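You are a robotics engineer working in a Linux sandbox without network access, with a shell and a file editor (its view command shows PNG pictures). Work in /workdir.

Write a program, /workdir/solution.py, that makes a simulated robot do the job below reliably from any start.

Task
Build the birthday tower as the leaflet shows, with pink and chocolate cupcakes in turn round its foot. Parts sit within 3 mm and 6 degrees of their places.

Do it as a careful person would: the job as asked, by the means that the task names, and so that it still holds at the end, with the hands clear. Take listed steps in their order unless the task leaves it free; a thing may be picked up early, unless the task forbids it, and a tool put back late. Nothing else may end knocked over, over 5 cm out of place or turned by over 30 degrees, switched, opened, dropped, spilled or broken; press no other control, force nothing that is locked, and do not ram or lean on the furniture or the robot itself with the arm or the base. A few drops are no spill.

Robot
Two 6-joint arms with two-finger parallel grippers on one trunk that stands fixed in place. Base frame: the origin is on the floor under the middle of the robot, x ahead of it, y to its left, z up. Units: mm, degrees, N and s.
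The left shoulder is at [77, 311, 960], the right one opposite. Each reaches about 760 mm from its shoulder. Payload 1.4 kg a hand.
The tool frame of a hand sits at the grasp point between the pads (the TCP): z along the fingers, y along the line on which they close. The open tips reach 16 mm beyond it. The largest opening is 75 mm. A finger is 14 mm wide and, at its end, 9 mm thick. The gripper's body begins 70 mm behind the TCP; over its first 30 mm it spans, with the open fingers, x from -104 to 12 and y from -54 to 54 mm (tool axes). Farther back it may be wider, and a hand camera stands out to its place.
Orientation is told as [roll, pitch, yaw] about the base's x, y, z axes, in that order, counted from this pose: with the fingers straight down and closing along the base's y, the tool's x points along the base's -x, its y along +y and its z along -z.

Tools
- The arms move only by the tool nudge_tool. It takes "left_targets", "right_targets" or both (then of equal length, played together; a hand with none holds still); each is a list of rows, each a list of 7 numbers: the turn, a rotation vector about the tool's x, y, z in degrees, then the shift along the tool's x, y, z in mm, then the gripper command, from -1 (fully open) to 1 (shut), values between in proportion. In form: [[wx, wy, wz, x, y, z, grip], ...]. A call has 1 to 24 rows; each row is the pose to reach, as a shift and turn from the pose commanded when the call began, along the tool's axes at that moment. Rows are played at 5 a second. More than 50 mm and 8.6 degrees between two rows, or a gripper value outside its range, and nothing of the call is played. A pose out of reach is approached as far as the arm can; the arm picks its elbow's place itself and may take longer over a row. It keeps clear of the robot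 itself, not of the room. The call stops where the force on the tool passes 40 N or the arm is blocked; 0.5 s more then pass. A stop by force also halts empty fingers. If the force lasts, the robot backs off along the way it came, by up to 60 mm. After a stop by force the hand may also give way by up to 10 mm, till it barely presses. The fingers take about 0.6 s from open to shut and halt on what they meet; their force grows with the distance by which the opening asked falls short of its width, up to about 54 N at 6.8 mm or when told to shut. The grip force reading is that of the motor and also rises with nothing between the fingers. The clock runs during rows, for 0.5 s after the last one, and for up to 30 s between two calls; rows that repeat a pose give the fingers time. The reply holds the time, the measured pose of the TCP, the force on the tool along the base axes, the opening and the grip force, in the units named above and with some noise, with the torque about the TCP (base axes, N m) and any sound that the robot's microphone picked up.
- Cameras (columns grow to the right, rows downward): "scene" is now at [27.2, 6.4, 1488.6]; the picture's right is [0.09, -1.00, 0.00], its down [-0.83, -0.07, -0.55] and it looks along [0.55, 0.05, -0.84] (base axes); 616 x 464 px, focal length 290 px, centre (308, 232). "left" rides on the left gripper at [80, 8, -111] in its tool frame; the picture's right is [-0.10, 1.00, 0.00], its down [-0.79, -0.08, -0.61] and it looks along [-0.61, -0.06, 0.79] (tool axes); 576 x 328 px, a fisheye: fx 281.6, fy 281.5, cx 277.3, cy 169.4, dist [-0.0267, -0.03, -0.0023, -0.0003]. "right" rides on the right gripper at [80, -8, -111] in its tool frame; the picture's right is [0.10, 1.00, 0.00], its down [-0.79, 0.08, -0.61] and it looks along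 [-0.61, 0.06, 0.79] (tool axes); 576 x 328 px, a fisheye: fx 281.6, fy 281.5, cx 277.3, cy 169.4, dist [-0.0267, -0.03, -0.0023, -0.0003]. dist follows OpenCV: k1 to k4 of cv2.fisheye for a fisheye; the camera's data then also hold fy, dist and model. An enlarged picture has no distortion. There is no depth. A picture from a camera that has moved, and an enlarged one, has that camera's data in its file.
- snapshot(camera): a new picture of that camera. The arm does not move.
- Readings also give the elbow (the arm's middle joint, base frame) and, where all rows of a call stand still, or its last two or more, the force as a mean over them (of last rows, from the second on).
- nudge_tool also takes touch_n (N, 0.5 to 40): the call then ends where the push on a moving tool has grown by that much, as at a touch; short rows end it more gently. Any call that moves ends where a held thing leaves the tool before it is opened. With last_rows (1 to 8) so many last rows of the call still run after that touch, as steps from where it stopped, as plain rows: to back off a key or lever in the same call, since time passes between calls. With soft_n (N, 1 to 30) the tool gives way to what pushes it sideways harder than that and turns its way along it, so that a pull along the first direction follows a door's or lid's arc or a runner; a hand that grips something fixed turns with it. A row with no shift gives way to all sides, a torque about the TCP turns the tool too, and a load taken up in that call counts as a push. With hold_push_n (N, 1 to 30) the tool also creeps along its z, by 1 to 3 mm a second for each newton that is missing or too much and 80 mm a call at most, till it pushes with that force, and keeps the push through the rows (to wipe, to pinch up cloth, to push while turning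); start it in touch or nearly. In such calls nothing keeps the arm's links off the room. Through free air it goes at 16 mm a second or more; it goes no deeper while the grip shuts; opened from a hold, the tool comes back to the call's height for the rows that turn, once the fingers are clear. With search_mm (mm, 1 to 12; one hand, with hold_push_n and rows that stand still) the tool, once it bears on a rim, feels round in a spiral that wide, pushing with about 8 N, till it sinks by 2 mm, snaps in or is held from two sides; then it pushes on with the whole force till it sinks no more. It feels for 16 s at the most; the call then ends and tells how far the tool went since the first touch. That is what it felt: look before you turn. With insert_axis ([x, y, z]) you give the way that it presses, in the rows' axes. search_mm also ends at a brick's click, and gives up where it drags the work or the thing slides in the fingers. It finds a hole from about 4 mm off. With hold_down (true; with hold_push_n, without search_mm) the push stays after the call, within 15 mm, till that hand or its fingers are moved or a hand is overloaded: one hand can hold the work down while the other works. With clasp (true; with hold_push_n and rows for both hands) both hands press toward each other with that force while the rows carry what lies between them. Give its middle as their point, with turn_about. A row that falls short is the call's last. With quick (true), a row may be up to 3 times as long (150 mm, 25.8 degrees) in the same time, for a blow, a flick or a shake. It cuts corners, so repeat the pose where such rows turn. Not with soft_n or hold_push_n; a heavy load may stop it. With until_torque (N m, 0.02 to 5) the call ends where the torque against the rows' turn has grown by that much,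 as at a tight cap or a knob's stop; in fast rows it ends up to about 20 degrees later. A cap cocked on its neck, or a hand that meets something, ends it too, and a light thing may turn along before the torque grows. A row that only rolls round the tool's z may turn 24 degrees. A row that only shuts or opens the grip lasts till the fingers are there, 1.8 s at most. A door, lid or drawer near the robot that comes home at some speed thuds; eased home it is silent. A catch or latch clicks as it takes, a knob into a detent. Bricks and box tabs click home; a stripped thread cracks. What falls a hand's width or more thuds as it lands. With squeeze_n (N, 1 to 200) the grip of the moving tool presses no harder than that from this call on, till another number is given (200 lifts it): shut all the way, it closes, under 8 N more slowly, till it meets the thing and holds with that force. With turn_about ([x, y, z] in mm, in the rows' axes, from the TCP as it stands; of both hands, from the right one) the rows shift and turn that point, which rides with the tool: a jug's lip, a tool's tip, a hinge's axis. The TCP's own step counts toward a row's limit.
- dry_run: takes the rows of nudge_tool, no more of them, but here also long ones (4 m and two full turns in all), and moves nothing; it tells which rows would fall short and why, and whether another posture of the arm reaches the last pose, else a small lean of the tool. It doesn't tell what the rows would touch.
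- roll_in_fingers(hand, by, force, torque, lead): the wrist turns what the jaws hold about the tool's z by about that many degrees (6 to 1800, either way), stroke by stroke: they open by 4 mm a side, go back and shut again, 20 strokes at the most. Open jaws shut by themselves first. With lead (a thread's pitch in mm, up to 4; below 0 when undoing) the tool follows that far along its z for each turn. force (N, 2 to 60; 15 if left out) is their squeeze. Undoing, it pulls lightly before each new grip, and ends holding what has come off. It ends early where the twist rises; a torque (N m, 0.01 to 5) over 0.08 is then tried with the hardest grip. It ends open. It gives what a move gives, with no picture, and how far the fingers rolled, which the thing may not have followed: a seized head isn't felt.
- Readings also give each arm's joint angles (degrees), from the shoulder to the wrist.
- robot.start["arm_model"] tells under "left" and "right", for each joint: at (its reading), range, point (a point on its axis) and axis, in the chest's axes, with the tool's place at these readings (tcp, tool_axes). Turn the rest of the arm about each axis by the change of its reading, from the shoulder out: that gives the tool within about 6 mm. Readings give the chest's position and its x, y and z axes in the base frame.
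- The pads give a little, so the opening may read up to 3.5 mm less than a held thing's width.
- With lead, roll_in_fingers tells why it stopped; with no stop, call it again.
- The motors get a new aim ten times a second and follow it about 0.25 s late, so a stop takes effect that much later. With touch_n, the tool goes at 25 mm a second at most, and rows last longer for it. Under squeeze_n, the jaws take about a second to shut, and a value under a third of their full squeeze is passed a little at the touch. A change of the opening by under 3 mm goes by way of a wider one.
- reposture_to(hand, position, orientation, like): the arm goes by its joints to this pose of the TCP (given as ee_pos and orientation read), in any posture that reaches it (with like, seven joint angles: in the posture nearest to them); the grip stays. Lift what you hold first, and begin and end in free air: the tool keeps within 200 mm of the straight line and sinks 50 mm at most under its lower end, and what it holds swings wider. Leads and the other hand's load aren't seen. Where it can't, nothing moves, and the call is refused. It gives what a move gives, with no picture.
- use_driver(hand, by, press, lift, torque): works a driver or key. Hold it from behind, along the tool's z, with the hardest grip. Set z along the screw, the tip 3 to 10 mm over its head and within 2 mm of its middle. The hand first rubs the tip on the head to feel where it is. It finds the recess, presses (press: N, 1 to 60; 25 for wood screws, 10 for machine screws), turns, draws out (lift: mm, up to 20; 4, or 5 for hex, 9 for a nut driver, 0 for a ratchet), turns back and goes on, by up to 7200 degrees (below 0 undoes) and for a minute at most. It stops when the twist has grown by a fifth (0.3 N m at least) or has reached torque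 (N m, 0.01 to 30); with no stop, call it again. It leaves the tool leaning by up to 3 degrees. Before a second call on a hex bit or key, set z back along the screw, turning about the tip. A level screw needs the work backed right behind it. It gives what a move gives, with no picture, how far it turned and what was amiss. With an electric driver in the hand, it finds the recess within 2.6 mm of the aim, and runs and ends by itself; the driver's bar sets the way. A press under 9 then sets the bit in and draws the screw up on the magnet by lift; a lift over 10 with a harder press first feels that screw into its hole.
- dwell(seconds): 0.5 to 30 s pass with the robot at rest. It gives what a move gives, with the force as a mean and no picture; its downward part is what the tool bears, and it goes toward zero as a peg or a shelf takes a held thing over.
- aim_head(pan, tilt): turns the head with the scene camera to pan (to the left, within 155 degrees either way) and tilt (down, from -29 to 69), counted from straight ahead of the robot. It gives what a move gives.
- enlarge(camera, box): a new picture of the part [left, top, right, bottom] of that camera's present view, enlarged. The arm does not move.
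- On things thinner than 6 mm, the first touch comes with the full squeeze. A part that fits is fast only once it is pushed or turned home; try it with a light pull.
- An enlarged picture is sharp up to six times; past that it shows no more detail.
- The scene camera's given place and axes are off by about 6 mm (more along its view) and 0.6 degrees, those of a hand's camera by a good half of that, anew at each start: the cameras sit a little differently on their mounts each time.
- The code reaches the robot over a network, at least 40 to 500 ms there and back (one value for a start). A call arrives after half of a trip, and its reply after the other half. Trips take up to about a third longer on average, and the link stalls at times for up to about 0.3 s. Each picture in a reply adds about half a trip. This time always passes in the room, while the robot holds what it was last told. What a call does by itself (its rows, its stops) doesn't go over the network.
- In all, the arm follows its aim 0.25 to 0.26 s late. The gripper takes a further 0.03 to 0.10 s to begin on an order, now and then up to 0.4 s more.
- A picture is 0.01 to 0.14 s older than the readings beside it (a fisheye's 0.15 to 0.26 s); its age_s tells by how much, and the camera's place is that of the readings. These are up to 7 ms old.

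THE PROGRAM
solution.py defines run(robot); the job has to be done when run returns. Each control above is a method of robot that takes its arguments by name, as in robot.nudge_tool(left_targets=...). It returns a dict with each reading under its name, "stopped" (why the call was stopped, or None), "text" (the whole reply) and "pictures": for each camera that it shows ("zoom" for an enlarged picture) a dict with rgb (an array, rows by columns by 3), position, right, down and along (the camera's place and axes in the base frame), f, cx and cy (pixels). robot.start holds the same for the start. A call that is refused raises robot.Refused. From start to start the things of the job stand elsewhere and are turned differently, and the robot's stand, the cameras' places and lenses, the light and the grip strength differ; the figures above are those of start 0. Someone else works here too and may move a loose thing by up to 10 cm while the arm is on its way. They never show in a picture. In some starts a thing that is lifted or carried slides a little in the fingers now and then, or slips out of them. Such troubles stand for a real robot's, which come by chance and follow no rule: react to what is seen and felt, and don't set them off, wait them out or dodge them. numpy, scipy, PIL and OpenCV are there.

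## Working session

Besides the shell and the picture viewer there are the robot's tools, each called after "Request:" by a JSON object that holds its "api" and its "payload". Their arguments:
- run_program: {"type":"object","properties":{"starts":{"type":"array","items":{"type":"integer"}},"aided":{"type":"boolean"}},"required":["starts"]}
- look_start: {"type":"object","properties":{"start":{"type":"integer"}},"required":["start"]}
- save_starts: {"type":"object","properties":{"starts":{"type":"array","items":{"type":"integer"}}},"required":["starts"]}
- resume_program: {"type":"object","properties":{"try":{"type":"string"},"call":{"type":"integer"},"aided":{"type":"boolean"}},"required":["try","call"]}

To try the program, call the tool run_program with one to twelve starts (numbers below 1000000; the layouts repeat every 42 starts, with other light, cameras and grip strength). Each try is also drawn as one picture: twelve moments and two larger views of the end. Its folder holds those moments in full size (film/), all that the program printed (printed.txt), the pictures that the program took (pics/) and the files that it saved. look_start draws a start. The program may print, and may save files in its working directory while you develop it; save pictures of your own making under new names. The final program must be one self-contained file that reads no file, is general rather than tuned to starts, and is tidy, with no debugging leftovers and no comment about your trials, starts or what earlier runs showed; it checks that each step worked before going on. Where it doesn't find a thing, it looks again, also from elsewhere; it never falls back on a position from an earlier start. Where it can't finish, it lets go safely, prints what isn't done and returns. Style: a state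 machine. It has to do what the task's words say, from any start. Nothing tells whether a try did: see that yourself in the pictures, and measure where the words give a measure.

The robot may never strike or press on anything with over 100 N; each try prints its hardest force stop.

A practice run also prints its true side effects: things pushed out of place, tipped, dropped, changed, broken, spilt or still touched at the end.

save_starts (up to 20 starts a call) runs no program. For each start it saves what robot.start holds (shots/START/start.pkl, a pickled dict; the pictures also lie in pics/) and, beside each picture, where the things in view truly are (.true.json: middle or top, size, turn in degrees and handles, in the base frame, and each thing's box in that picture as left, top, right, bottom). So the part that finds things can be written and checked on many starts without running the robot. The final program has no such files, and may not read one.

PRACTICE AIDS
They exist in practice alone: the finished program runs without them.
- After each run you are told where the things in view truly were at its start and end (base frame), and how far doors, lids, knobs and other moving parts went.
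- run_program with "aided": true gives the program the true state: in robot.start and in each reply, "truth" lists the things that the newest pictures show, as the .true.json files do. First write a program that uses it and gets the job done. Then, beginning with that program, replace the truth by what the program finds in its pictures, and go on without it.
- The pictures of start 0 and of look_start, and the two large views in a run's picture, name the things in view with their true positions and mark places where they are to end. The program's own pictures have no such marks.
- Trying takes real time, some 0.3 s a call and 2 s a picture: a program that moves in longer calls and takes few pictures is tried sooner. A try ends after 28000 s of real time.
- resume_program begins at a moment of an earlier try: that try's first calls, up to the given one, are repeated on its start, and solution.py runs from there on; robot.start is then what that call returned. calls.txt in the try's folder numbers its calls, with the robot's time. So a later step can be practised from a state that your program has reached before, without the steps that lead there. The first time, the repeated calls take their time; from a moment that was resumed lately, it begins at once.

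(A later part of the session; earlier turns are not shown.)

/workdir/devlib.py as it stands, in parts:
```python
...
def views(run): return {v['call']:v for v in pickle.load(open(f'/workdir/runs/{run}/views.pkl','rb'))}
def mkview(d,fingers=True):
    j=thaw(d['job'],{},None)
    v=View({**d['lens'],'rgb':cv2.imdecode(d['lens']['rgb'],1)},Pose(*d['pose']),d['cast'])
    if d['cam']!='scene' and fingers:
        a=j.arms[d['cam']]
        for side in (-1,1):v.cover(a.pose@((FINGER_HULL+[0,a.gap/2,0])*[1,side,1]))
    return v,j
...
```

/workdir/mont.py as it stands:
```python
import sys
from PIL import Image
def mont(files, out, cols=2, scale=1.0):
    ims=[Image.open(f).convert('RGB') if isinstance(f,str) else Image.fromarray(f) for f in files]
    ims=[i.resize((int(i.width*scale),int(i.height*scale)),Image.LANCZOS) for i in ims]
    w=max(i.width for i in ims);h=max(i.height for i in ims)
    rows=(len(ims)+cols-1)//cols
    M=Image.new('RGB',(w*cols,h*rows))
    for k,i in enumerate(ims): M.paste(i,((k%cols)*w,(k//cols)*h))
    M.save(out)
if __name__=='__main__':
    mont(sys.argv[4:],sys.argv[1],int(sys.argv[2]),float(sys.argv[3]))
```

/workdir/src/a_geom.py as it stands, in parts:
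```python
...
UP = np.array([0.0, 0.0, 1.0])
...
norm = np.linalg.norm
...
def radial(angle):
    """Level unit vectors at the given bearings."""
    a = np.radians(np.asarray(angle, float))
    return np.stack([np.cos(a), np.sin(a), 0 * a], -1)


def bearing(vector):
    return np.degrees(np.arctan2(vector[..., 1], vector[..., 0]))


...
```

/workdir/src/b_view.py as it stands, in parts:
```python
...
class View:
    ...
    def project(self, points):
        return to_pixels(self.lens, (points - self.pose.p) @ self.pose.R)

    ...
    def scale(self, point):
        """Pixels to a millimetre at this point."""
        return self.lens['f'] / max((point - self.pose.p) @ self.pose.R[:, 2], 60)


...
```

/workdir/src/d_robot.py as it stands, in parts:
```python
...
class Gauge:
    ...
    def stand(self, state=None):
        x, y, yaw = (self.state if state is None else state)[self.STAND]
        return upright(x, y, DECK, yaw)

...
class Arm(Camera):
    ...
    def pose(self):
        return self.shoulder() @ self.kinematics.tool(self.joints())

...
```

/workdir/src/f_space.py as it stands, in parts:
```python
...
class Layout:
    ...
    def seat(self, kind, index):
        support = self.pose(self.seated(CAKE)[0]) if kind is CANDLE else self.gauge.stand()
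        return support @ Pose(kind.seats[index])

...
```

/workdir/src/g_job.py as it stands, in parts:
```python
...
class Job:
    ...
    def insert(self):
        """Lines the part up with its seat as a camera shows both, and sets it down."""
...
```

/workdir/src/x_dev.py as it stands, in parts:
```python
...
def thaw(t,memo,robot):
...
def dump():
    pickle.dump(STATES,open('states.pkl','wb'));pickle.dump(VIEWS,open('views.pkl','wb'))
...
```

View /workdir/tmp/o.png

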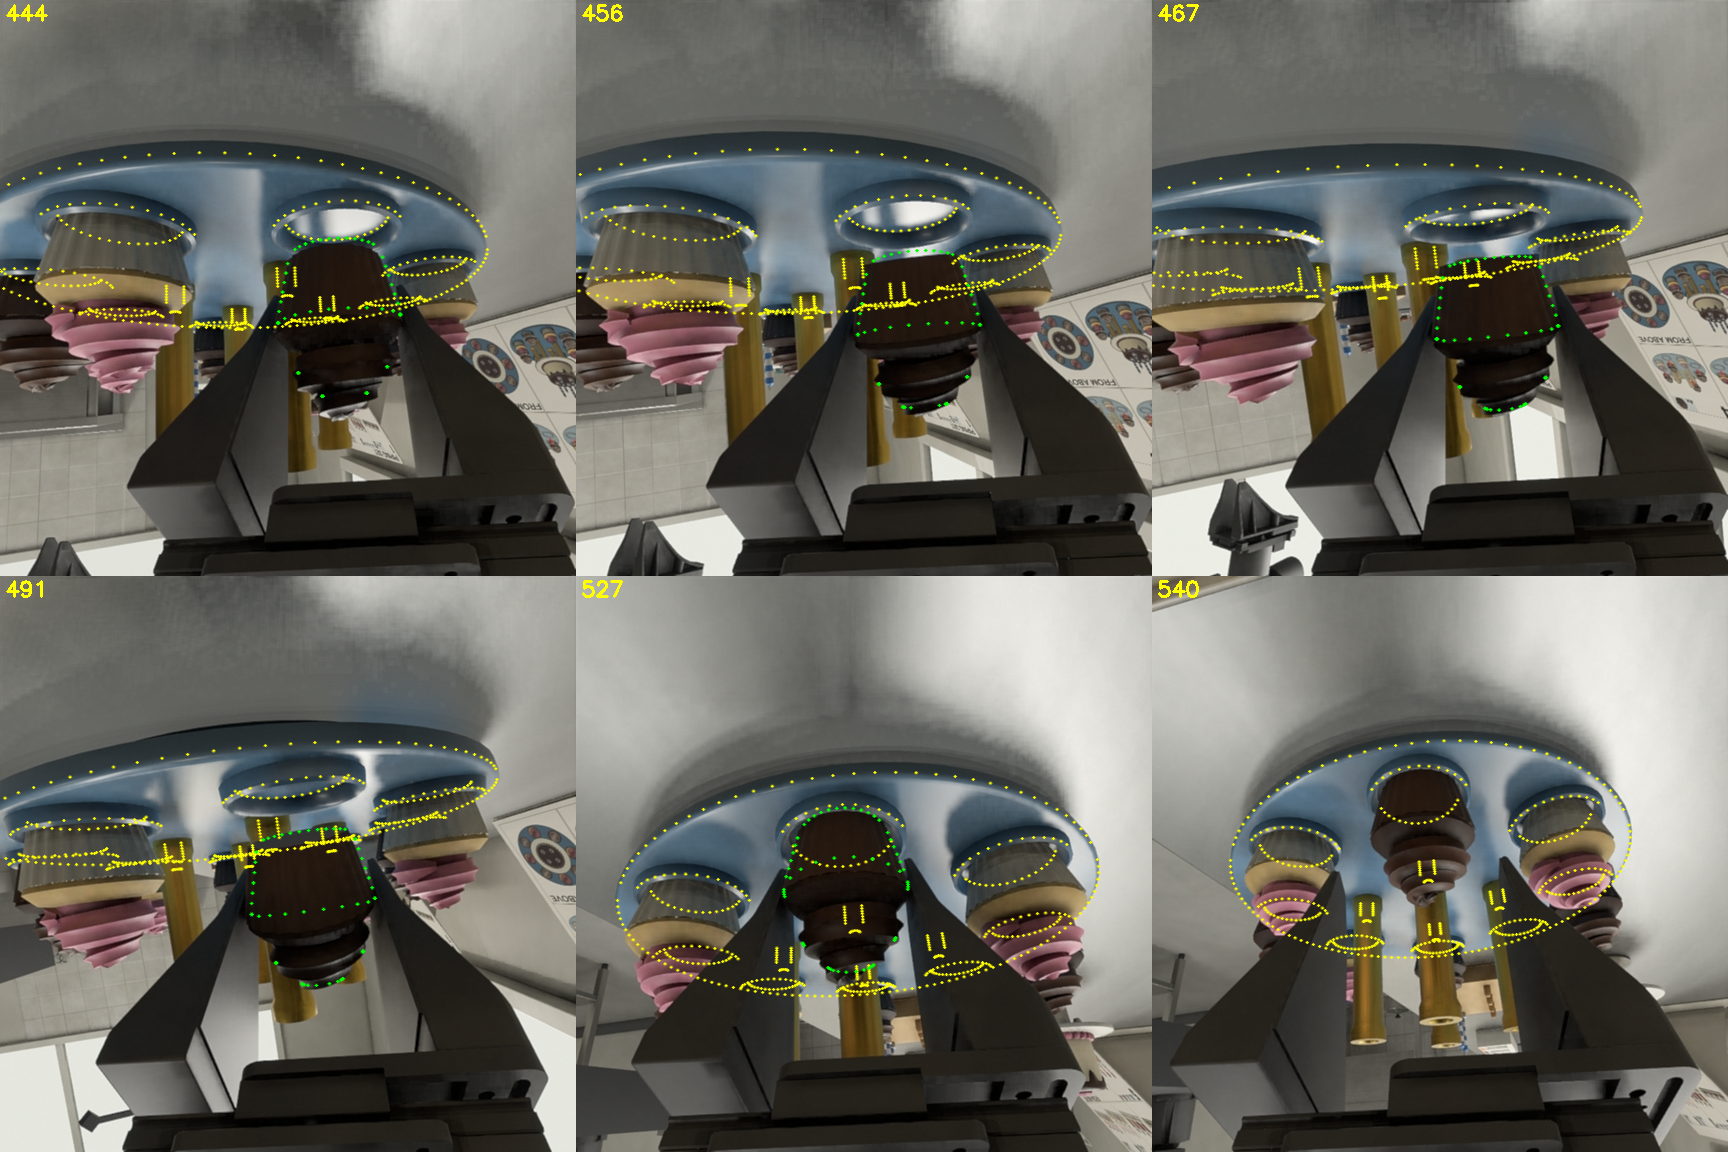

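```bash
cd /workdir; export OMP_NUM_THREADS=1; cat > tmp/v2.py <<'EOF'
import sys;sys.path.insert(0,'/workdir')
from devlib import *
run=sys.argv[1];V=views(run);ims=[]
for c in map(int,sys.argv[2:]):
    v,j=mkview(V[c]);k=j.part.kind;seat=j.layout.seat(k,j.seat)
    u=v.project(seat.p+UP*18);r=int(42*v.scale(seat.p));x,y=u.astype(int)
    im=np.pad(v.lens['rgb'],((r,r),(r,r),(0,0)))[y:y+2*r,x:x+2*r]
    im=(255*(cv2.resize(im,(560,560),interpolation=cv2.INTER_CUBIC)/255.)**0.55).astype('u1')
    if V[c]['cam']!='scene':im=im[::-1,::-1].copy()
    cv2.putText(im,str(c),(5,20),0,0.7,(255,255,0),2);ims.append(im);print(c,seat.p,j.gauge.stand().p,v.pose.p)
n=3;ims+=[ims[0]*0]*(-len(ims)%n)
cv2.imwrite('/workdir/tmp/o.png',np.vstack([np.hstack(ims[i:i+n]) for i in range(0,len(ims),n)])[...,::-1])
EOF
python tmp/v2.py 065_start62 523 527 530 536 540 549
```

```text
523 [505.8   25.44 762.  ] [487.37 -70.81 762.  ] [534.03 143.02 873.91]
527 [505.74  25.42 762.  ] [487.32 -70.83 762.  ] [535.06 142.8  855.36]Traceback (most recent call last):
  File "/workdir/tmp/v2.py", line 5, in <module>
    v,j=mkview(V[c]);k=j.part.kind;seat=j.layout.seat(k,j.seat)
               ~^^^
KeyError: 530
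```

View /workdir/tmp/o.png

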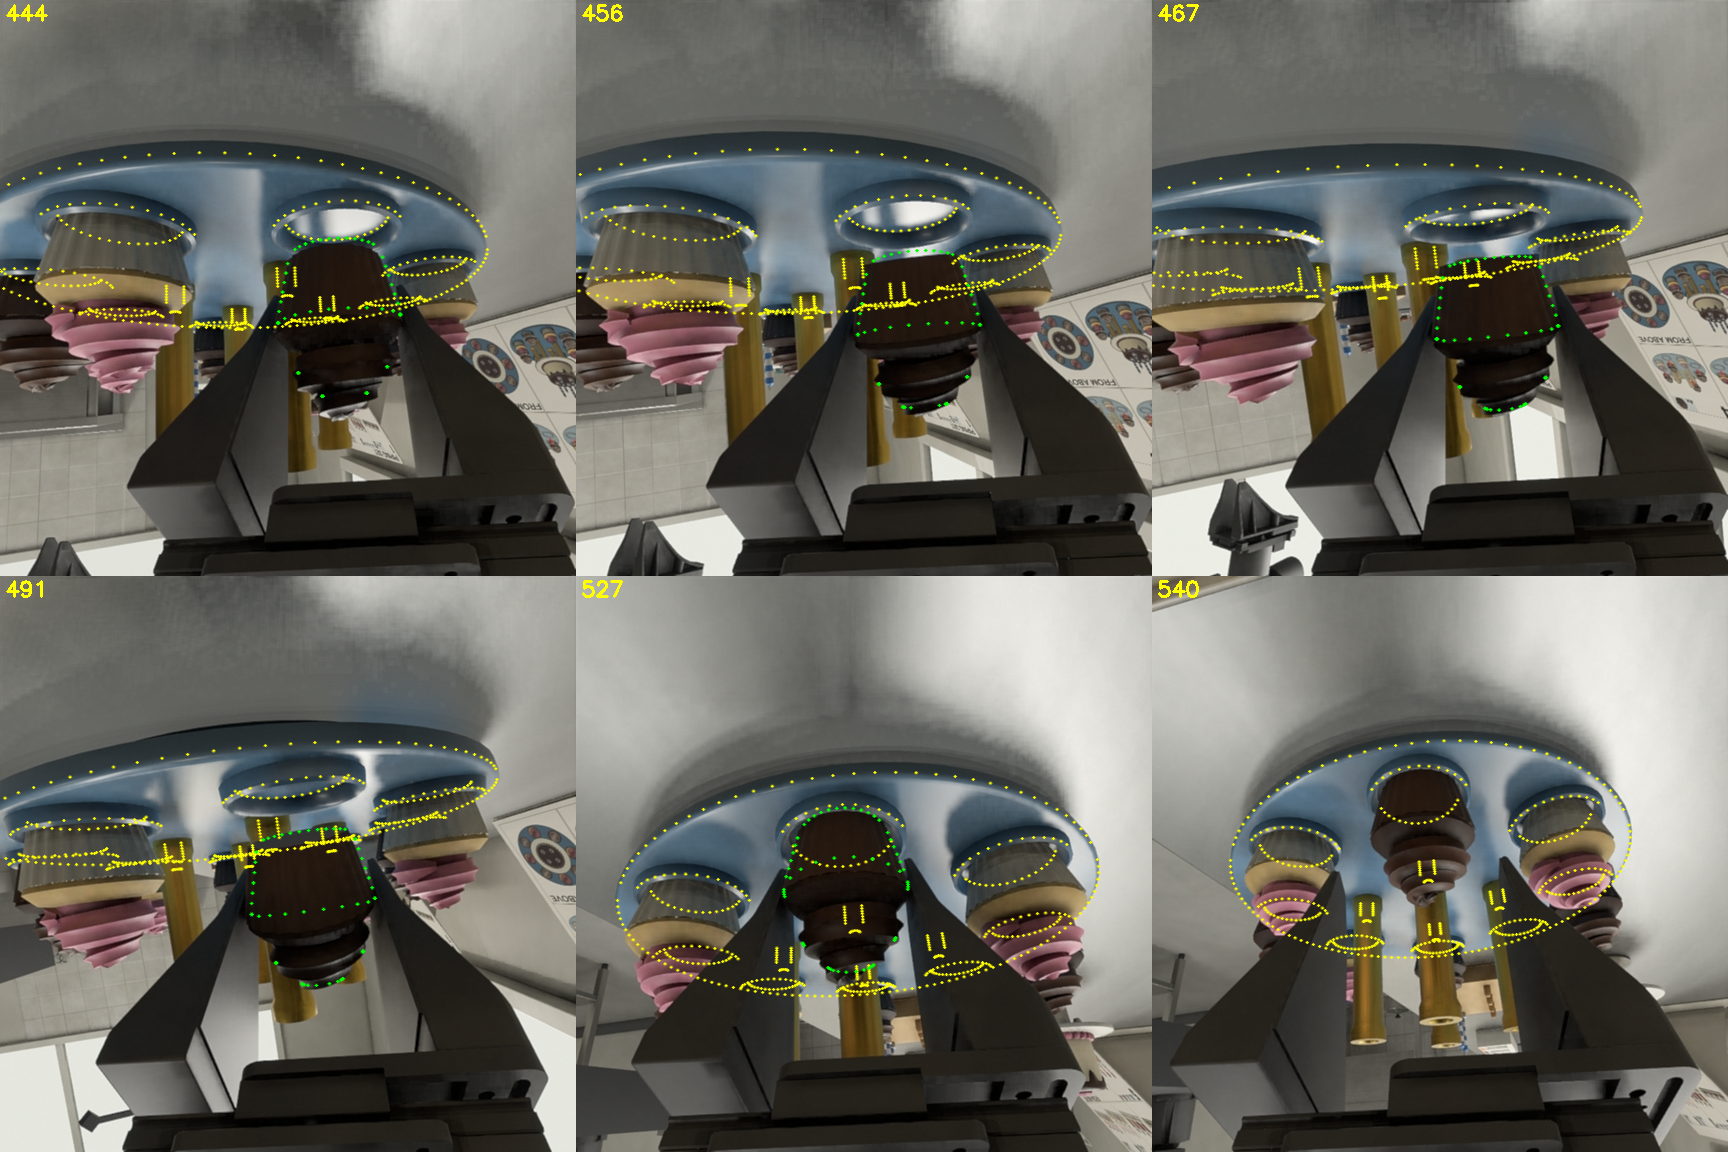

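```bash
cd /workdir; export OMP_NUM_THREADS=1; python tmp/v2.py 065_start62 523 527 529 536 540 549
```

```text
523 [505.8   25.44 762.  ] [487.37 -70.81 762.  ] [534.03 143.02 873.91]
527 [505.74  25.42 762.  ] [487.32 -70.83 762.  ] [535.06 142.8  855.36]
529 [505.74  25.42 762.  ] [487.32 -70.83 762.  ] [534.41 143.04 865.33]
536 [505.74  25.36 762.  ] [487.32 -70.9  762.  ] [534.4  144.18 850.66]
540 [505.74  25.36 762.  ] [487.32 -70.9  762.  ] [537.54 166.23 893.78]
549 [505.74  25.36 762.  ] [487.32 -70.9  762.  ] [  35.72    3.64 1491.14]
```

View /workdir/tmp/o.png

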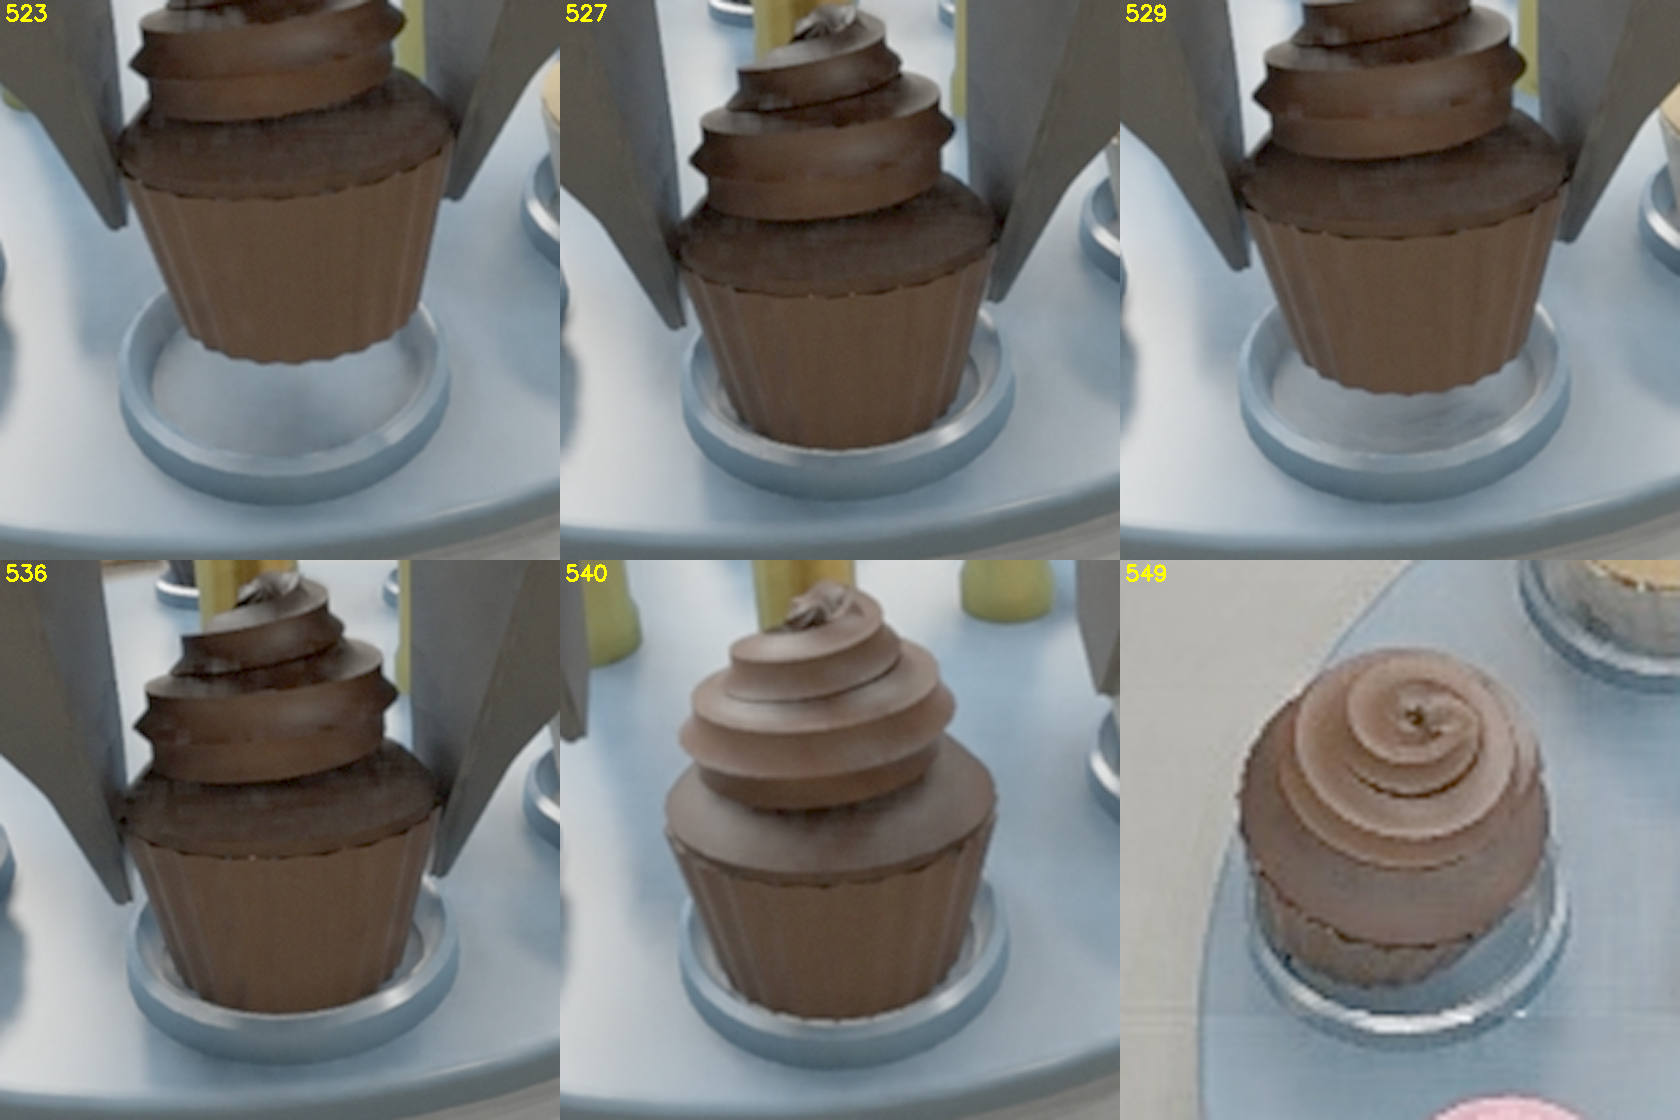

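```bash
cd /workdir; export OMP_NUM_THREADS=1; awk '$1>=534 && $1<=540' runs/065_start62/notes.txt | cut -c1-220; sed -n '533,541p' runs/065_start62/calls.txt; awk '$1>=336 && $1<=351' runs/063_start43/notes.txt | cut -c1-200;  sed -n '345,352p' runs/063_start43/calls.txt; ls runs/065_start62/pics | sed -n '1,3p;$p'; ls runs/065_start62/pics | grep -e '^53[5-9]' -e '^540'
```

```text
534 903   settle 2 [0.33 0.78 1.77] [0.24 0.25 0.95] [-0.39 -0.38 -0.83]
535 905 insert [-0.59  0.22 -1.83] [ 0.12 -0.11 -0.1 ]
536 905 grip (0.6774193548387096, -0.7109813906569116) (0.7096774193548387, -1.2201143328778699)
536 905 STATE release
540 909 placed 0.87 [ 0.95  1.25  1.46  0.41 -0.33  0.02]
540 909 rim 0.93 [ 1.88  4.71  2.71 10.25 -3.13 -0.03]
540 909 STATE choose
540 909 STATE survey
533 902.0 s nudge_tool
534 903.2 s nudge_tool
535 904.6 s nudge_tool
536 904.6 s enlarge
537 905.5 s nudge_tool
538 906.7 s nudge_tool
539 908.9 s nudge_tool
540 909.0 s enlarge
541 914.8 s nudge_tool
336 645 STATE insert
337 645 held 0.34 [-1.16 -0.15 -0.8  -0.14 -0.34  0.08] 42.3 0.5
337 645 slid 0.7 [ 8.14  0.1   8.55 -0.03 34.16  0.01]
337 645 in hand [ -0.38   0.09 -14.58   6.62   1.8    0.11]
337 645 stand left 0.92 [-0.33 -0.63 -0.3  -0.05  0.01 -0.04]
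337 645 seat [1.64 3.76 3.61] 6.76
338 648 lagging [0.08 0.66 0.33 0.51 0.1  0.08]
345 657   settle 6 [ 2.21 -0.76  2.84] [ 0.7  -0.11 -1.73] [-0.14  0.21  0.29]
346 659 insert [-2.06 -0.72  1.67] [ 0.25 -0.18  0.06]
347 659 grip (0.6052631578947368, 0.5587832020199812) (0.6666666666666666, 0.20006089426101425)
347 659 STATE release
351 664 placed 0.7 [-1.62 -1.95  1.96 -0.21  2.35  0.03]
351 664 STATE choose
351 664 STATE turn
351 664 turn [-69.3  69.3   0. ] -94.08 [436.36 -12.35 762.  ] (0, 20) 6.34
345 657.4 s nudge_tool
346 659.1 s nudge_tool
347 659.2 s enlarge
348 660.3 s nudge_tool
349 661.6 s nudge_tool
350 663.9 s nudge_tool
351 664.0 s enlarge
352 665.4 s nudge_tool
000_left.json
000_left.png
000_right.json
718_zoom.png
535_zoom.json
535_zoom.png
540_zoom.json
540_zoom.png
```

```bash
cd /workdir; cat > tmp/h2.py <<'EOF'
import re,sys,glob,numpy as np
num=lambda s:[float(x) for x in re.findall(r'-?\d+\.?\d*',s)]
A=[]
for f in sorted(sum([glob.glob(f'runs/{r}_*/notes.txt') for r in sys.argv[1:]],[])):
    soft=False;o=[]
    for l in open(f):
        w=l.split(None,2)
        if len(w)<3:continue
        t=w[2]
        if t.startswith('plan '):soft='cupcake' in t;kind=t[5];P=num(t);n=0;ins=None
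        if not soft:continue
        if t.startswith('part '):z=num(t)[3]
        if t.startswith('in hand') and not n:hz=num(t)[2]
        if t.startswith('insert'):
            n+=1
            if n==1:ins=num(t)
        if t.startswith('placed'):
            o.append('%s%+.1f/%+.1f%s'%(kind,z,ins[2],'!'*(n-1)));A.append((kind=='p',z,hz,ins[2],P[-1],n,P[0]))
    print(f.split('/')[1],' '.join(o))
A=np.array(A)
for k in (0,1):
    B=A[A[:,0]==k];print('pink' if k else 'choc',len(B),'z',B[:,1].mean().round(2),B[:,1].std().round(2),'inhand',B[:,2].mean().round(2),B[:,2].std().round(2),'ins',B[:,3].mean().round(2),B[:,3].std().round(2),'corr',np.corrcoef(B[:,1],B[:,3])[0,1].round(2),np.corrcoef(B[:,2],B[:,3])[0,1].round(2))
    for lo,hi in((0,27),(27,37),(37,60)):
        C=B[(B[:,4]>lo)&(B[:,4]<hi)];print('  pitch',lo,hi,len(C),C[:,1].mean().round(2),C[:,1].std().round(2),'ins',C[:,3].mean().round(2),'retries',(C[:,5]>1).sum())
EOF
python tmp/h2.py 051 052 063 065
```

```text
051_start43 p-0.7/+0.8 p+1.1/-1.1 p+0.8/-0.3 p+0.6/+0.1 c-1.6/+0.8 c-0.1/-0.0 c+0.4/+0.3 c+0.1/+0.5
051_start50 p-0.6/-0.1 p-0.5/+0.6 p-1.7/-0.0 p+0.2/+0.8 c-0.3/+0.2 c-0.9/+0.4 c-0.7/+0.8 c+1.5/-0.4
051_start52 p-0.9/-0.4 p-0.1/-0.2 p+1.2/-0.2 p+0.9/-0.1 c-0.4/-0.0 c+2.2/-0.3 c+2.6/+0.8 c+2.1/-0.5
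051_start53 p-0.9/+0.1 p+0.2/+0.9 p+1.6/+0.8 p+0.5/-0.3 c-2.2/+0.1 c-0.4/-0.1 c-0.2/+0.7 c+1.9/+0.5
051_start54 p-0.9/-0.5 p+1.3/+1.2 p-0.3/+0.5 p-0.1/-0.9 c-0.2/+1.0 c-0.7/-0.1 c-0.4/+0.4 c+2.0/+1.7
051_start56 p+0.3/+0.2 p+0.5/+0.1 p-0.5/-0.2 p+0.9/+0.1 c+0.6/+1.1 c+0.7/+0.5 c-3.1/+0.1 c+1.1/+0.2
051_start57 p-1.8/+0.0 p-0.3/-1.1 p+0.2/-0.0 p+0.7/+0.6 c-0.5/+0.3 c+0.1/-0.3 c+1.6/+1.2 c+1.0/+0.4
051_start58 p+0.3/-0.1 p-0.4/-0.3 p-1.6/-0.1 p-0.6/-0.4 c+0.4/+1.8 c-0.7/+0.8 c-1.1/-0.1 c+1.3/-0.2
051_start59 p+0.3/-1.4 p+0.3/+1.1 p+0.1/+0.2 p-0.6/+0.5 c-0.5/+0.1 c-0.1/-0.1 c-0.1/+0.8 c+1.5/+0.6!
051_start60 p+1.5/+0.2 p+1.3/+1.0 p-0.9/-0.1 p-0.3/-0.3 c+0.0/+0.3 c-0.4/+0.1 c+0.9/+0.2 c+1.4/+0.6
052_start20 p-2.2/-0.7 p-2.5/+0.5 p-3.5/+0.2 p-1.3/+0.7 c-0.2/+1.8 c-2.1/-0.6 c-0.4/+0.9 c-1.2/+0.6
052_start21 p-0.4/-0.0 p+0.8/+0.9 p-0.4/+0.2 p+1.6/-0.3 c+0.6/+1.1 c+0.2/+0.0 c+1.9/+2.0 c+1.4/+0.2
052_start22 p-2.3/-0.4 p+0.7/-0.6 p+1.6/-0.4 p+1.0/+0.8 c+0.9/+1.3 c+0.5/+0.0 c+2.3/+0.4
052_start23 p-0.7/+0.7 p+0.1/+0.1 p-2.2/-0.5 p-0.9/-0.3 c-1.0/+0.2 c-0.9/+0.1 c-0.3/+0.7 c-0.1/+0.6
052_start24 p-0.2/-0.1 p-0.1/+0.3 p-1.2/+2.2 p-0.3/+1.5 c-0.8/+0.5 c-0.3/+1.8 c-0.8/+1.0 c+1.6/+5.3!
052_start25 p-0.8/-0.5 p-1.4/-0.1 p-1.0/+0.2 p+1.2/-0.3 c-0.6/+0.4 c+0.7/+0.6 c-0.5/+0.3 c+1.5/+0.1
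052_start26 p-1.5/+0.1 p-0.3/-0.1 p-1.8/+0.3 p-0.1/+0.2 c-1.4/-0.8 c+0.8/+1.2 c-2.2/-1.3 c+0.1/+0.9
052_start27 p-0.8/-0.0 p-0.1/+0.6 p-0.6/+0.7 p+0.8/-0.0 c-0.3/+0.3 c+0.9/+0.4 c+1.4/+1.9 c+2.8/+2.7!
052_start28 p-0.8/-1.0 p-0.4/+0.4 p+1.6/+0.3 p+0.3/-0.6 c-0.1/+0.9 c+0.2/+0.9 c+1.3/+0.9 c+0.6/+0.4
052_start29 p-0.6/+0.2 p+0.0/-0.5 p+1.1/-0.2 p+1.3/+0.7 c+0.5/+0.4 c+1.5/+0.2 c+2.4/+1.0 c+2.8/+0.1
063_start20 p-1.7/-0.5 p-3.1/+1.2 p-3.3/-1.3 p-0.8/+0.6 c-3.3/+0.3 c-2.4/+1.9 c-1.0/+0.7 c+1.1/+1.1
063_start21 p-0.2/-0.1 p+0.2/+0.5 p-0.1/-0.6 p+0.6/+0.1 c+0.3/+0.2 c+0.3/-0.1 c+1.1/+0.6 c+1.2/-0.0
063_start22 p-1.4/-0.1 p-0.7/-0.2 p-0.6/-0.1 p-0.0/+1.1 c+0.7/+0.7 c-0.3/+0.1 c+1.0/+1.3 c+1.1/+0.0
063_start24 p-0.9/+1.7 p-0.1/+0.7 p-0.4/+0.0 p-0.2/+0.4 c-0.1/+1.0 c-0.9/+0.8 c-0.3/+0.4 c+1.6/+3.2!
063_start26 p-1.7/-0.4 p-0.7/-0.3 p-1.6/-0.2 p-0.3/+0.0 c-1.2/+0.6 c+0.8/+1.5 c-1.4/-0.8 c+0.3/+1.4
063_start43 p-0.5/-0.8 p+1.4/+0.2 p+0.4/+0.3 p+0.6/+1.1 c-2.3/-1.0 c-0.7/+1.7 c+0.4/+0.1 c-0.0/-0.2
063_start50 p-0.2/-0.6 p-0.3/+0.6 p-1.2/+0.2 p-0.0/+0.1 c-1.2/+1.0 c-0.5/-0.2 c-1.4/+0.6 c+1.5/+2.6!
063_start51 p-0.3/-0.2 p-0.4/+0.3 p+1.7/+0.8 p+0.5/+0.1 c+0.3/+0.8 c+1.1/+0.8 c+0.6/-0.3 c+1.9/+4.0!
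065_start20 p-2.8/-0.8 p-2.6/+0.2 p-4.0/+1.4 p-0.6/-1.8 c-0.4/-1.0 c-2.9/-0.5 c-3.4/+2.1 c-0.8/+0.1
065_start43 p-0.3/+0.6 p+0.1/+0.0 p+0.1/-0.2 p+0.8/+0.5 c-0.9/-0.0 c-0.2/-0.4 c-0.0/+0.3 c+0.2/+1.7
065_start44 p-0.3/+0.1 p-0.3/-0.1 p+0.1/-0.3 p+1.3/+0.0 c+0.2/+0.4 c+0.7/-0.0 c+0.2/-0.1 c+1.6/+0.2
065_start46 p+0.5/+0.2 p+0.9/+0.3 p+1.2/+0.5 p+2.5/+0.3 c-0.2/-0.2 c+0.5/+0.2 c-1.3/-0.2 c+0.7/+2.3
065_start47 p-0.9/+0.4 p+1.1/-1.2 p-0.8/-0.2 p+1.0/-0.1 c+0.5/+0.1 c-0.2/-0.5 c+0.4/-0.1 c+1.5/+0.6
065_start48 p-1.0/-0.9 p+0.2/+0.3 p-1.9/-0.5 p+0.3/-0.5 c-0.3/+0.8 c-1.5/-0.6 c-0.5/+0.0 c+0.4/-0.2
065_start49 p+1.3/+0.6 p+1.3/+0.1 p-1.7/+2.2 p+0.2/+0.5 c-0.6/+0.9 c-0.9/-0.4 c-0.7/+0.0 c-0.0/+0.1
065_start62 p-1.9/-0.7 p-1.2/-0.0 p-2.3/+2.7! p-0.7/+0.4 c-0.1/+0.6 c-0.2/+0.9 c+0.5/+0.4 c+2.7/+0.6!
choc 143 z 0.11 1.22 inhand 0.6 1.59 ins 0.54 0.89 corr 0.3 -0.05
  pitch 0 27 114 -0.02 1.08 ins 0.41 retries 1
  pitch 27 37 15 0.07 1.76 ins 0.73 retries 1
  pitch 37 60 14 1.16 1.1 ins 1.38 retries 5
pink 144 z -0.29 1.15 inhand 0.34 0.91 ins 0.11 0.67 corr 0.01 0.39
  pitch 0 27 37 0.27 0.87 ins 0.15 retries 0
  pitch 27 37 92 -0.58 1.2 ins 0.05 retries 1
  pitch 37 60 15 0.13 0.77 ins 0.34 retries 0
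```

```bash
cd /workdir; export OMP_NUM_THREADS=1; cat > tmp/h3.py <<'EOF'
import sys;sys.path.insert(0,'/workdir')
from devlib import *
import re
num=lambda s:[float(x) for x in re.findall(r'-?\d+\.?\d*',s)]
R=[]
for f in sorted(sum([glob.glob(f'runs/{r}_*/notes.txt') for r in sys.argv[1:]],[])):
    run=f.split('/')[1];V=views(run);soft=False
    def ray(c):
        c=max(k for k in V if k<=c);return V[c]['pose'][0],c
    for l in open(f):
        w=l.split(None,2)
        if len(w)<3:continue
        t=w[2]
        if t.startswith('plan '):soft='cupcake' in t;r=dict(run=run,kind=t[5],P=np.array(num(t)[:3]),pitch=num(t)[-1],ins=[],hand=[])
        if not soft:continue
        if t.startswith('part '):
            e,r['call']=ray(int(w[0]));d=r['P']-e;r['elev']=np.degrees(np.arctan2(-d[2]-20,norm(d[:2])));r['h']=radial(bearing(d));r['res']=np.array(num(t)[1:4]);r['share']=num(t)[0]
        if t.startswith('insert'):r['ins'].append(num(t)[:3])
        if t.startswith('in hand'):r['hand'].append(num(t))
        if t.startswith('placed'):
            e,c=ray(int(w[0]));j=thaw(V[c]['job'],{},None);h=radial(bearing(j.layout.pose(j.part).p-e));r['h2']=h;r['pcall']=c
            r['placed']=np.array(num(t)[1:4]);R.append(r)
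pickle.dump(R,open('tmp/R.pkl','wb'))
for k in 'pc':
    for lo,hi in((0,22),(22,27),(27,32),(32,37),(37,47),(47,60)):
        C=[r for r in R if r['kind']==k and lo<r['pitch']<hi]
        if not C:continue
        a=np.array([[r['elev'],r['res']@r['h'],r['res']@np.cross(UP,r['h']),r['res'][2],r['placed']@r['h2'],r['placed']@np.cross(UP,r['h2']),r['placed'][2]] for r in C])
        print(k,lo,hi,len(C),a.mean(0).round(1),a.std(0).round(1))
for r in R:
    if r['pitch']>37 and r['kind']=='c' or len(r['ins'])>1:print(r['run'],r['call'],r['kind'],r['pitch'],r['share'],'res %.1f z %.1f'%(r['res']@r['h'],r['res'][2]),'ins',[(round(np.dot(i,r['h2']),1),i[2]) for i in r['ins']],'placed %.1f'%(r['placed']@r['h2']))
EOF
python tmp/h3.py 051 052 063 065 | sed 's/np.float64//g'
```

```text
p 0 22 37 [44.6 -0.1 -0.   0.3 -0.1  0.3  0.4] [0.8 0.9 1.  0.9 0.7 0.9 0.6]
p 32 37 92 [29.6  0.8  0.3 -0.6  0.9  0.1  0.2] [0.8 1.5 1.  1.2 1.  0.7 0.5]
p 37 47 11 [21.4  1.7 -0.5 -0.   2.5 -0.   0.5] [2.5 1.7 2.4 0.8 1.1 0.7 0.6]
p 47 60 4 [14.3  4.3 -0.1  0.5  1.9  0.6  0. ] [1.2 2.7 1.9 0.6 1.  0.7 0.3]
c 22 27 114 [39.4 -0.6  0.2 -0.   1.2  0.1 -0.1] [0.8 1.1 0.8 1.1 1.1 0.9 0.6]
c 27 32 6 [34.8 -0.2 -0.4 -0.   1.9 -0.6  0.3] [0.3 0.9 1.3 1.4 1.3 1.1 0.5]
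c 32 37 9 [30.2 -0.2  0.   0.1  1.9 -0.9  0.1] [0.6 1.2 1.2 2.  1.1 0.8 0.7]
c 37 47 10 [22.2 -1.   0.1  1.2  3.3 -0.   0.1] [2.5 2.3 1.5 1.2 1.4 1.2 0.8]
c 47 60 4 [15.  -1.1  0.6  1.1  3.1  0.1  0.3] [1.2 2.6 2.  0.7 0.5 1.  0.8]
051_start50 404 c 40.0 0.9 res -3.0 z 1.5 ins [((0.1), -0.36)] placed 3.8
051_start56 363 c 40.0 0.9 res 0.5 z 1.1 ins [((0.3), 0.16)] placed 3.3
051_start58 396 c 40.0 0.93 res -2.0 z 1.3 ins [((-0.1), -0.16)] placed 4.0
051_start59 386 c 35.0 0.91 res -0.8 z 1.5 ins [((1.0), 0.63), ((0.8), -0.25)] placed 1.5
052_start20 394 c 45.0 0.93 res 4.5 z -1.2 ins [((1.3), 0.59)] placed 1.9
052_start24 380 c 50.0 0.79 res -4.1 z 1.6 ins [((6.0), 5.27), ((-0.8), 0.75)] placed 3.4
052_start27 362 c 40.0 0.86 res -2.4 z 2.8 ins [((1.5), 2.72), ((1.2), 0.64)] placed 1.6
052_start29 353 c 40.0 0.88 res -1.1 z 2.8 ins [((1.3), 0.08)] placed 1.6
063_start20 431 c 45.0 0.86 res -1.1 z 1.1 ins [((0.5), 1.08)] placed 2.1
063_start22 416 c 53.0 0.86 res 1.2 z 1.1 ins [((0.7), 0.0)] placed 2.7
063_start24 424 c 50.0 0.74 res -3.2 z 1.6 ins [((-0.3), 3.23), ((-0.4), 0.08)] placed 3.8
063_start50 424 c 45.0 0.81 res -3.7 z 1.5 ins [((1.6), 2.59), ((-0.6), 0.14)] placed 5.9
063_start51 411 c 45.0 0.84 res -2.8 z 1.9 ins [((0.9), 3.98), ((0.9), 0.93)] placed 5.1
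065_start20 439 c 45.0 0.81 res 0.9 z -0.8 ins [((0.6), 0.09)] placed 3.7
065_start49 462 c 50.0 0.97 res 1.9 z -0.0 ins [((0.1), 0.11)] placed 2.6
065_start62 217 p 35.0 0.71 res 0.6 z -2.3 ins [((0.5), 2.7), ((1.8), 1.38)] placed 1.9
065_start62 512 c 25.0 0.71 res 1.1 z 2.7 ins [((-0.0), 0.61), ((-0.1), -1.83)] placed -1.4
```

```bash
cd /workdir; export OMP_NUM_THREADS=1; cat > tmp/v3.py <<'EOF'
import sys;sys.path.insert(0,'/workdir')
from devlib import *
ims=[]
for a in sys.argv[1:]:
    run,c=a.split(':');V=views(run);c=max(k for k in V if k<=int(c))
    v,j=mkview(V[c]);p=(j.arm.pose@j.held) if j.held else j.layout.pose(j.part)
    u=v.project(p.p+UP*22);r=int(40*v.scale(p.p));x,y=u.astype(int)
    im=np.pad(v.lens['rgb'],((r,r),(r,r),(0,0)))[y:y+2*r,x:x+2*r]
    im=(255*(cv2.resize(im,(400,400),interpolation=cv2.INTER_CUBIC)/255.)**0.6).astype('u1')
    if V[c]['cam']!='scene':im=im[::-1,::-1].copy()
    cv2.putText(im,run+':'+str(c),(5,20),0,0.6,(255,255,0),2);ims.append(im)
n=4;ims+=[ims[0]*0]*(-len(ims)%n)
cv2.imwrite('/workdir/tmp/o.png',np.vstack([np.hstack(ims[i:i+n]) for i in range(0,len(ims),n)])[...,::-1])
EOF
for r in 065_start49 065_start46 065_start20 063_start50 063_start51; do echo $r; grep -e cradle -e ' placed' -e ' part ' -e ' held' runs/$r/notes.txt | grep -v trouble | grep -v -e TEXT -e STOPPED | awk '/cradle/{n++; if(p=="c"){print a; print b; print; k=2}; b=$0; p="c"; next} /part/{a=$0} {p=""; if(k){print; k--}}' | cut -c1-90; done
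```

```text
065_start49
434 821 part 0.91 [-0.14 -0.1  -0.68  0.01  0.05  0.01]
442 835 cradle [42.4 42.4 42.4 42.4] 0.55
447 843 cradle [41.1 41.1 41.1 41.1] 0.62
451 852 held 1.0 [-0.81 -0.34 -0.73  0.11  0.77 -0.04] 41.1 0.8
459 862 placed 0.91 [ 2.32  0.41 -0.61 -0.1  -1.13 -6.86]
065_start46
146 310 part 0.77 [ 1.08  0.88  0.54  0.01 -0.02  0.03]
155 326 cradle [42.2 42.2 42.2 42.2] 0.62
160 335 cradle [41.2 41.2 41.2 41.2] 0.52
163 344 held 0.84 [ 0.53 -0.43  0.82  0.09  0.25 -0.01] 41.2 0.7
172 356 placed 0.73 [ 3.49 -0.61 -0.82 -0.07  1.04 -2.66]
065_start20
336 589 part 0.93 [-0.91  0.03 -0.37  0.02 -0.01  4.79]
343 600 cradle [41.8 41.8 41.8 41.8] 0.52
348 612 cradle [41.8 41.8 41.8 41.8] 0.27
353 622 held 0.91 [-0.4   0.01 -0.49  0.    0.32 -0.  ] 41.8 0.9
362 632 placed 0.93 [ 2.95 -1.62 -0.3  -0.02 -0.8   3.61]
063_start50
314 583 part 1.0 [ 0.17 -0.05 -1.2   0.05  0.03  1.34]
322 597 cradle [45.6 35.5 42.9 42.9 42.9] 0.3
329 608 cradle [41.2 41.2 41.2] 0.5
333 617 held 0.95 [-0.51 -0.13 -0.67 -0.46  1.01  0.27] 41.2 1.1
347 635 placed 0.98 [ 2.13 -1.36 -1.55  0.73 -0.65  5.76]
063_start51
220 458 part 0.71 [-1.47  1.47  1.69 -0.02 -0.02 -0.02]
226 470 cradle [45.6 35.3 42.4 42.4 42.4] 0.2
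235 486 cradle [35.2 40.9 40.3 40.3 40.3] 0.1
241 499 held 0.83 [ 0.05 -0.    0.24  0.15  0.14 -0.12] 40.3 0.9
253 516 placed 0.82 [ 3.07 -2.11  0.14 -0.52 -0.19 -5.32]
```

```bash
cd /workdir; export OMP_NUM_THREADS=1; python tmp/v3.py 065_start44:223 065_start44:252 065_start44:277 063_start51:253 065_start46:172 063_start50:347 065_start49:459 065_start62:512; cat src/b_view.py | sed -n 95,184p
```

```text
        self.along = view.project(pose @ (self.points + 0.1 * along)) - self.pixels
        self.along /= norm(self.along, axis=1)[:, None] + 1e-9
        across = self.along[:, ::-1] * [-1, 1]
        inside = view.project(pose @ (self.points + 0.1 * inward)) - self.pixels
        self.normals = across * np.where((across * inside).sum(1) < 0, -1, 1)[:, None]

    def match(self, clouds, spread):
        """For each placement of its points, the share of the outline with an edge within `spread` px."""
        pixels = self.view.project(clouds)
        shown, met = self.view.shows(pixels), np.zeros(pixels.shape[:2])
        for index, (tint, sign, colour, _) in enumerate(self.styles):
            chosen = self.style == index
            offset = self.normals[chosen] * (spread + self.stray[chosen, None])
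            inside, outside = pixels[:, chosen] + offset, pixels[:, chosen] - offset
            rise = (sample(self.view.tints[tint], inside) - sample(self.view.tints[tint], outside)) / View.CONTRAST[tint]
            met[:, chosen] = ramp(sign * rise if sign else abs(rise), 0.4, 1.5) * sample(self.view.colours[colour], inside)
        return (met * shown).sum(1) / np.maximum(shown.sum(1), 0.3 * len(self.points))

    def trace(self, reach):
        """The pixel of the best edge within `reach` px of each point, and its weight."""
        steps = np.arange(-reach - 3, reach + 4.0)
        lines = self.pixels[:, None] + self.normals[:, None] * steps[:, None]
        rise, gate = np.zeros((2, len(lines), len(steps) - 2))
        for index, (tint, sign, colour, _) in enumerate(self.styles):
            chosen = self.style == index
            profile = sum(sample(self.view.tints[tint], lines[chosen] + side * self.along[chosen, None])
                          for side in (-1.2, 0, 1.2)) / (3 * View.CONTRAST[tint])
            slope = profile[:, 2:] - profile[:, :-2]
            rise[chosen] = sign * slope if sign else abs(slope)
            gate[chosen] = sample(self.view.colours[colour], lines[chosen, 2:] + 1.5 * self.normals[chosen, None])
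        peaks = (rise[:, 1:-1] >= rise[:, 2:]) & (rise[:, 1:-1] > rise[:, :-2]) & (gate[:, 1:-1] > 0.3)
        score = peaks * np.sqrt(np.maximum(rise[:, 1:-1], 0)) * np.exp(-(steps[2:-2] / reach) ** 2 / 2)
        row, best = np.arange(len(lines)), score.argmax(1)
        before, top, after = (rise[row, best + k] for k in range(3))
        offset = steps[best + 2] + np.clip((before - after) / 2 / np.minimum(before - 2 * top + after, -1e-9), -0.5, 0.5)
        weight = np.minimum(top, 1) * (top > 0.3) * (score[row, best] > 0) * self.view.shows(self.pixels)
        return self.pixels + self.normals * offset[:, None], weight


class Sighting:
    """A model's pose fitted to a view, held near `prior` by the spreads in `slack`.

    `share` tells how much of the visible outline lies on edges, `information` how firmly the
    picture alone fixes the pose.
    """

    def __init__(self, view, model, pose, slack, reaches=(8, 5, 3, 2), prior=None):
        prior = prior or pose
        stiffness = np.diag(np.asarray(slack, float) ** -2) if np.ndim(slack) == 1 else np.linalg.inv(slack)
        for reach in reaches:
            outline = Outline(view, model, pose)
            found, strength = outline.trace(max(reach, int(2 * outline.stray.max())))
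            for narrowing in 0.7 ** np.arange(4):
                points = pose @ outline.points
                pixels = view.project(points)
                miss = ((found - pixels) * outline.normals).sum(1)
                slope = np.stack([((view.project(points + d) - pixels) * outline.normals).sum(1)
                                  for d in np.eye(3) * 0.01], 1) / 0.01
                slope = np.c_[slope, np.radians(np.cross(points - pose.p, slope))]
                width = np.maximum(outline.stray, 0.45 * reach * narrowing)
                weight = strength * (0.7 / outline.stray) / (1 + (miss / width) ** 2) ** 2
                self.information = slope.T @ (slope * weight[:, None])
                pull = slope.T @ (weight * miss) + stiffness @ pose.step_to(prior)
                pose = pose.moved(np.linalg.solve(self.information + stiffness, pull))
        self.pose, self.outline, self.miss = pose, outline, miss
        self.met = (abs(miss) < 1.9 * outline.stray) & (strength > 0)
        self.share = self.met.sum() / max(view.shows(outline.pixels).sum(), 0.2 * len(miss))


def grid(reach, step):
    """Level shifts that fill a disc."""
    ticks = np.arange(-(reach // step), reach // step + 1) * step
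    shifts = np.stack([*np.meshgrid(ticks, ticks), np.zeros((len(ticks),) * 2)], -1).reshape(-1, 3)
    return shifts[norm(shifts, axis=1) <= reach]


def sweep(view, model, guess, reach, step, turns=(0,), count=3, plane=np.eye(3)):
    """The poses near a guess, shifted by up to `reach` and turned in a plane, at which the outline matches best."""
    shifts, ranked = grid(reach, step) @ plane.T, []
    for turn in turns:
        pose = guess.moved(np.r_[0, 0, 0, plane[:, 2] * turn])
        outline = Outline(view, model, pose)
        scores = outline.match(pose @ outline.points + shifts[:, None], 0.5 * step * view.scale(guess.p) + 0.8)
        for _ in range(count):
            best = scores.argmax()
            ranked.append((scores[best], pose + shifts[best]))
            scores[norm(shifts - shifts[best], axis=1) < 2.5 * step] = 0
    return [pose for _, pose in sorted(ranked, key=lambda entry: -entry[0])[:count]]
```

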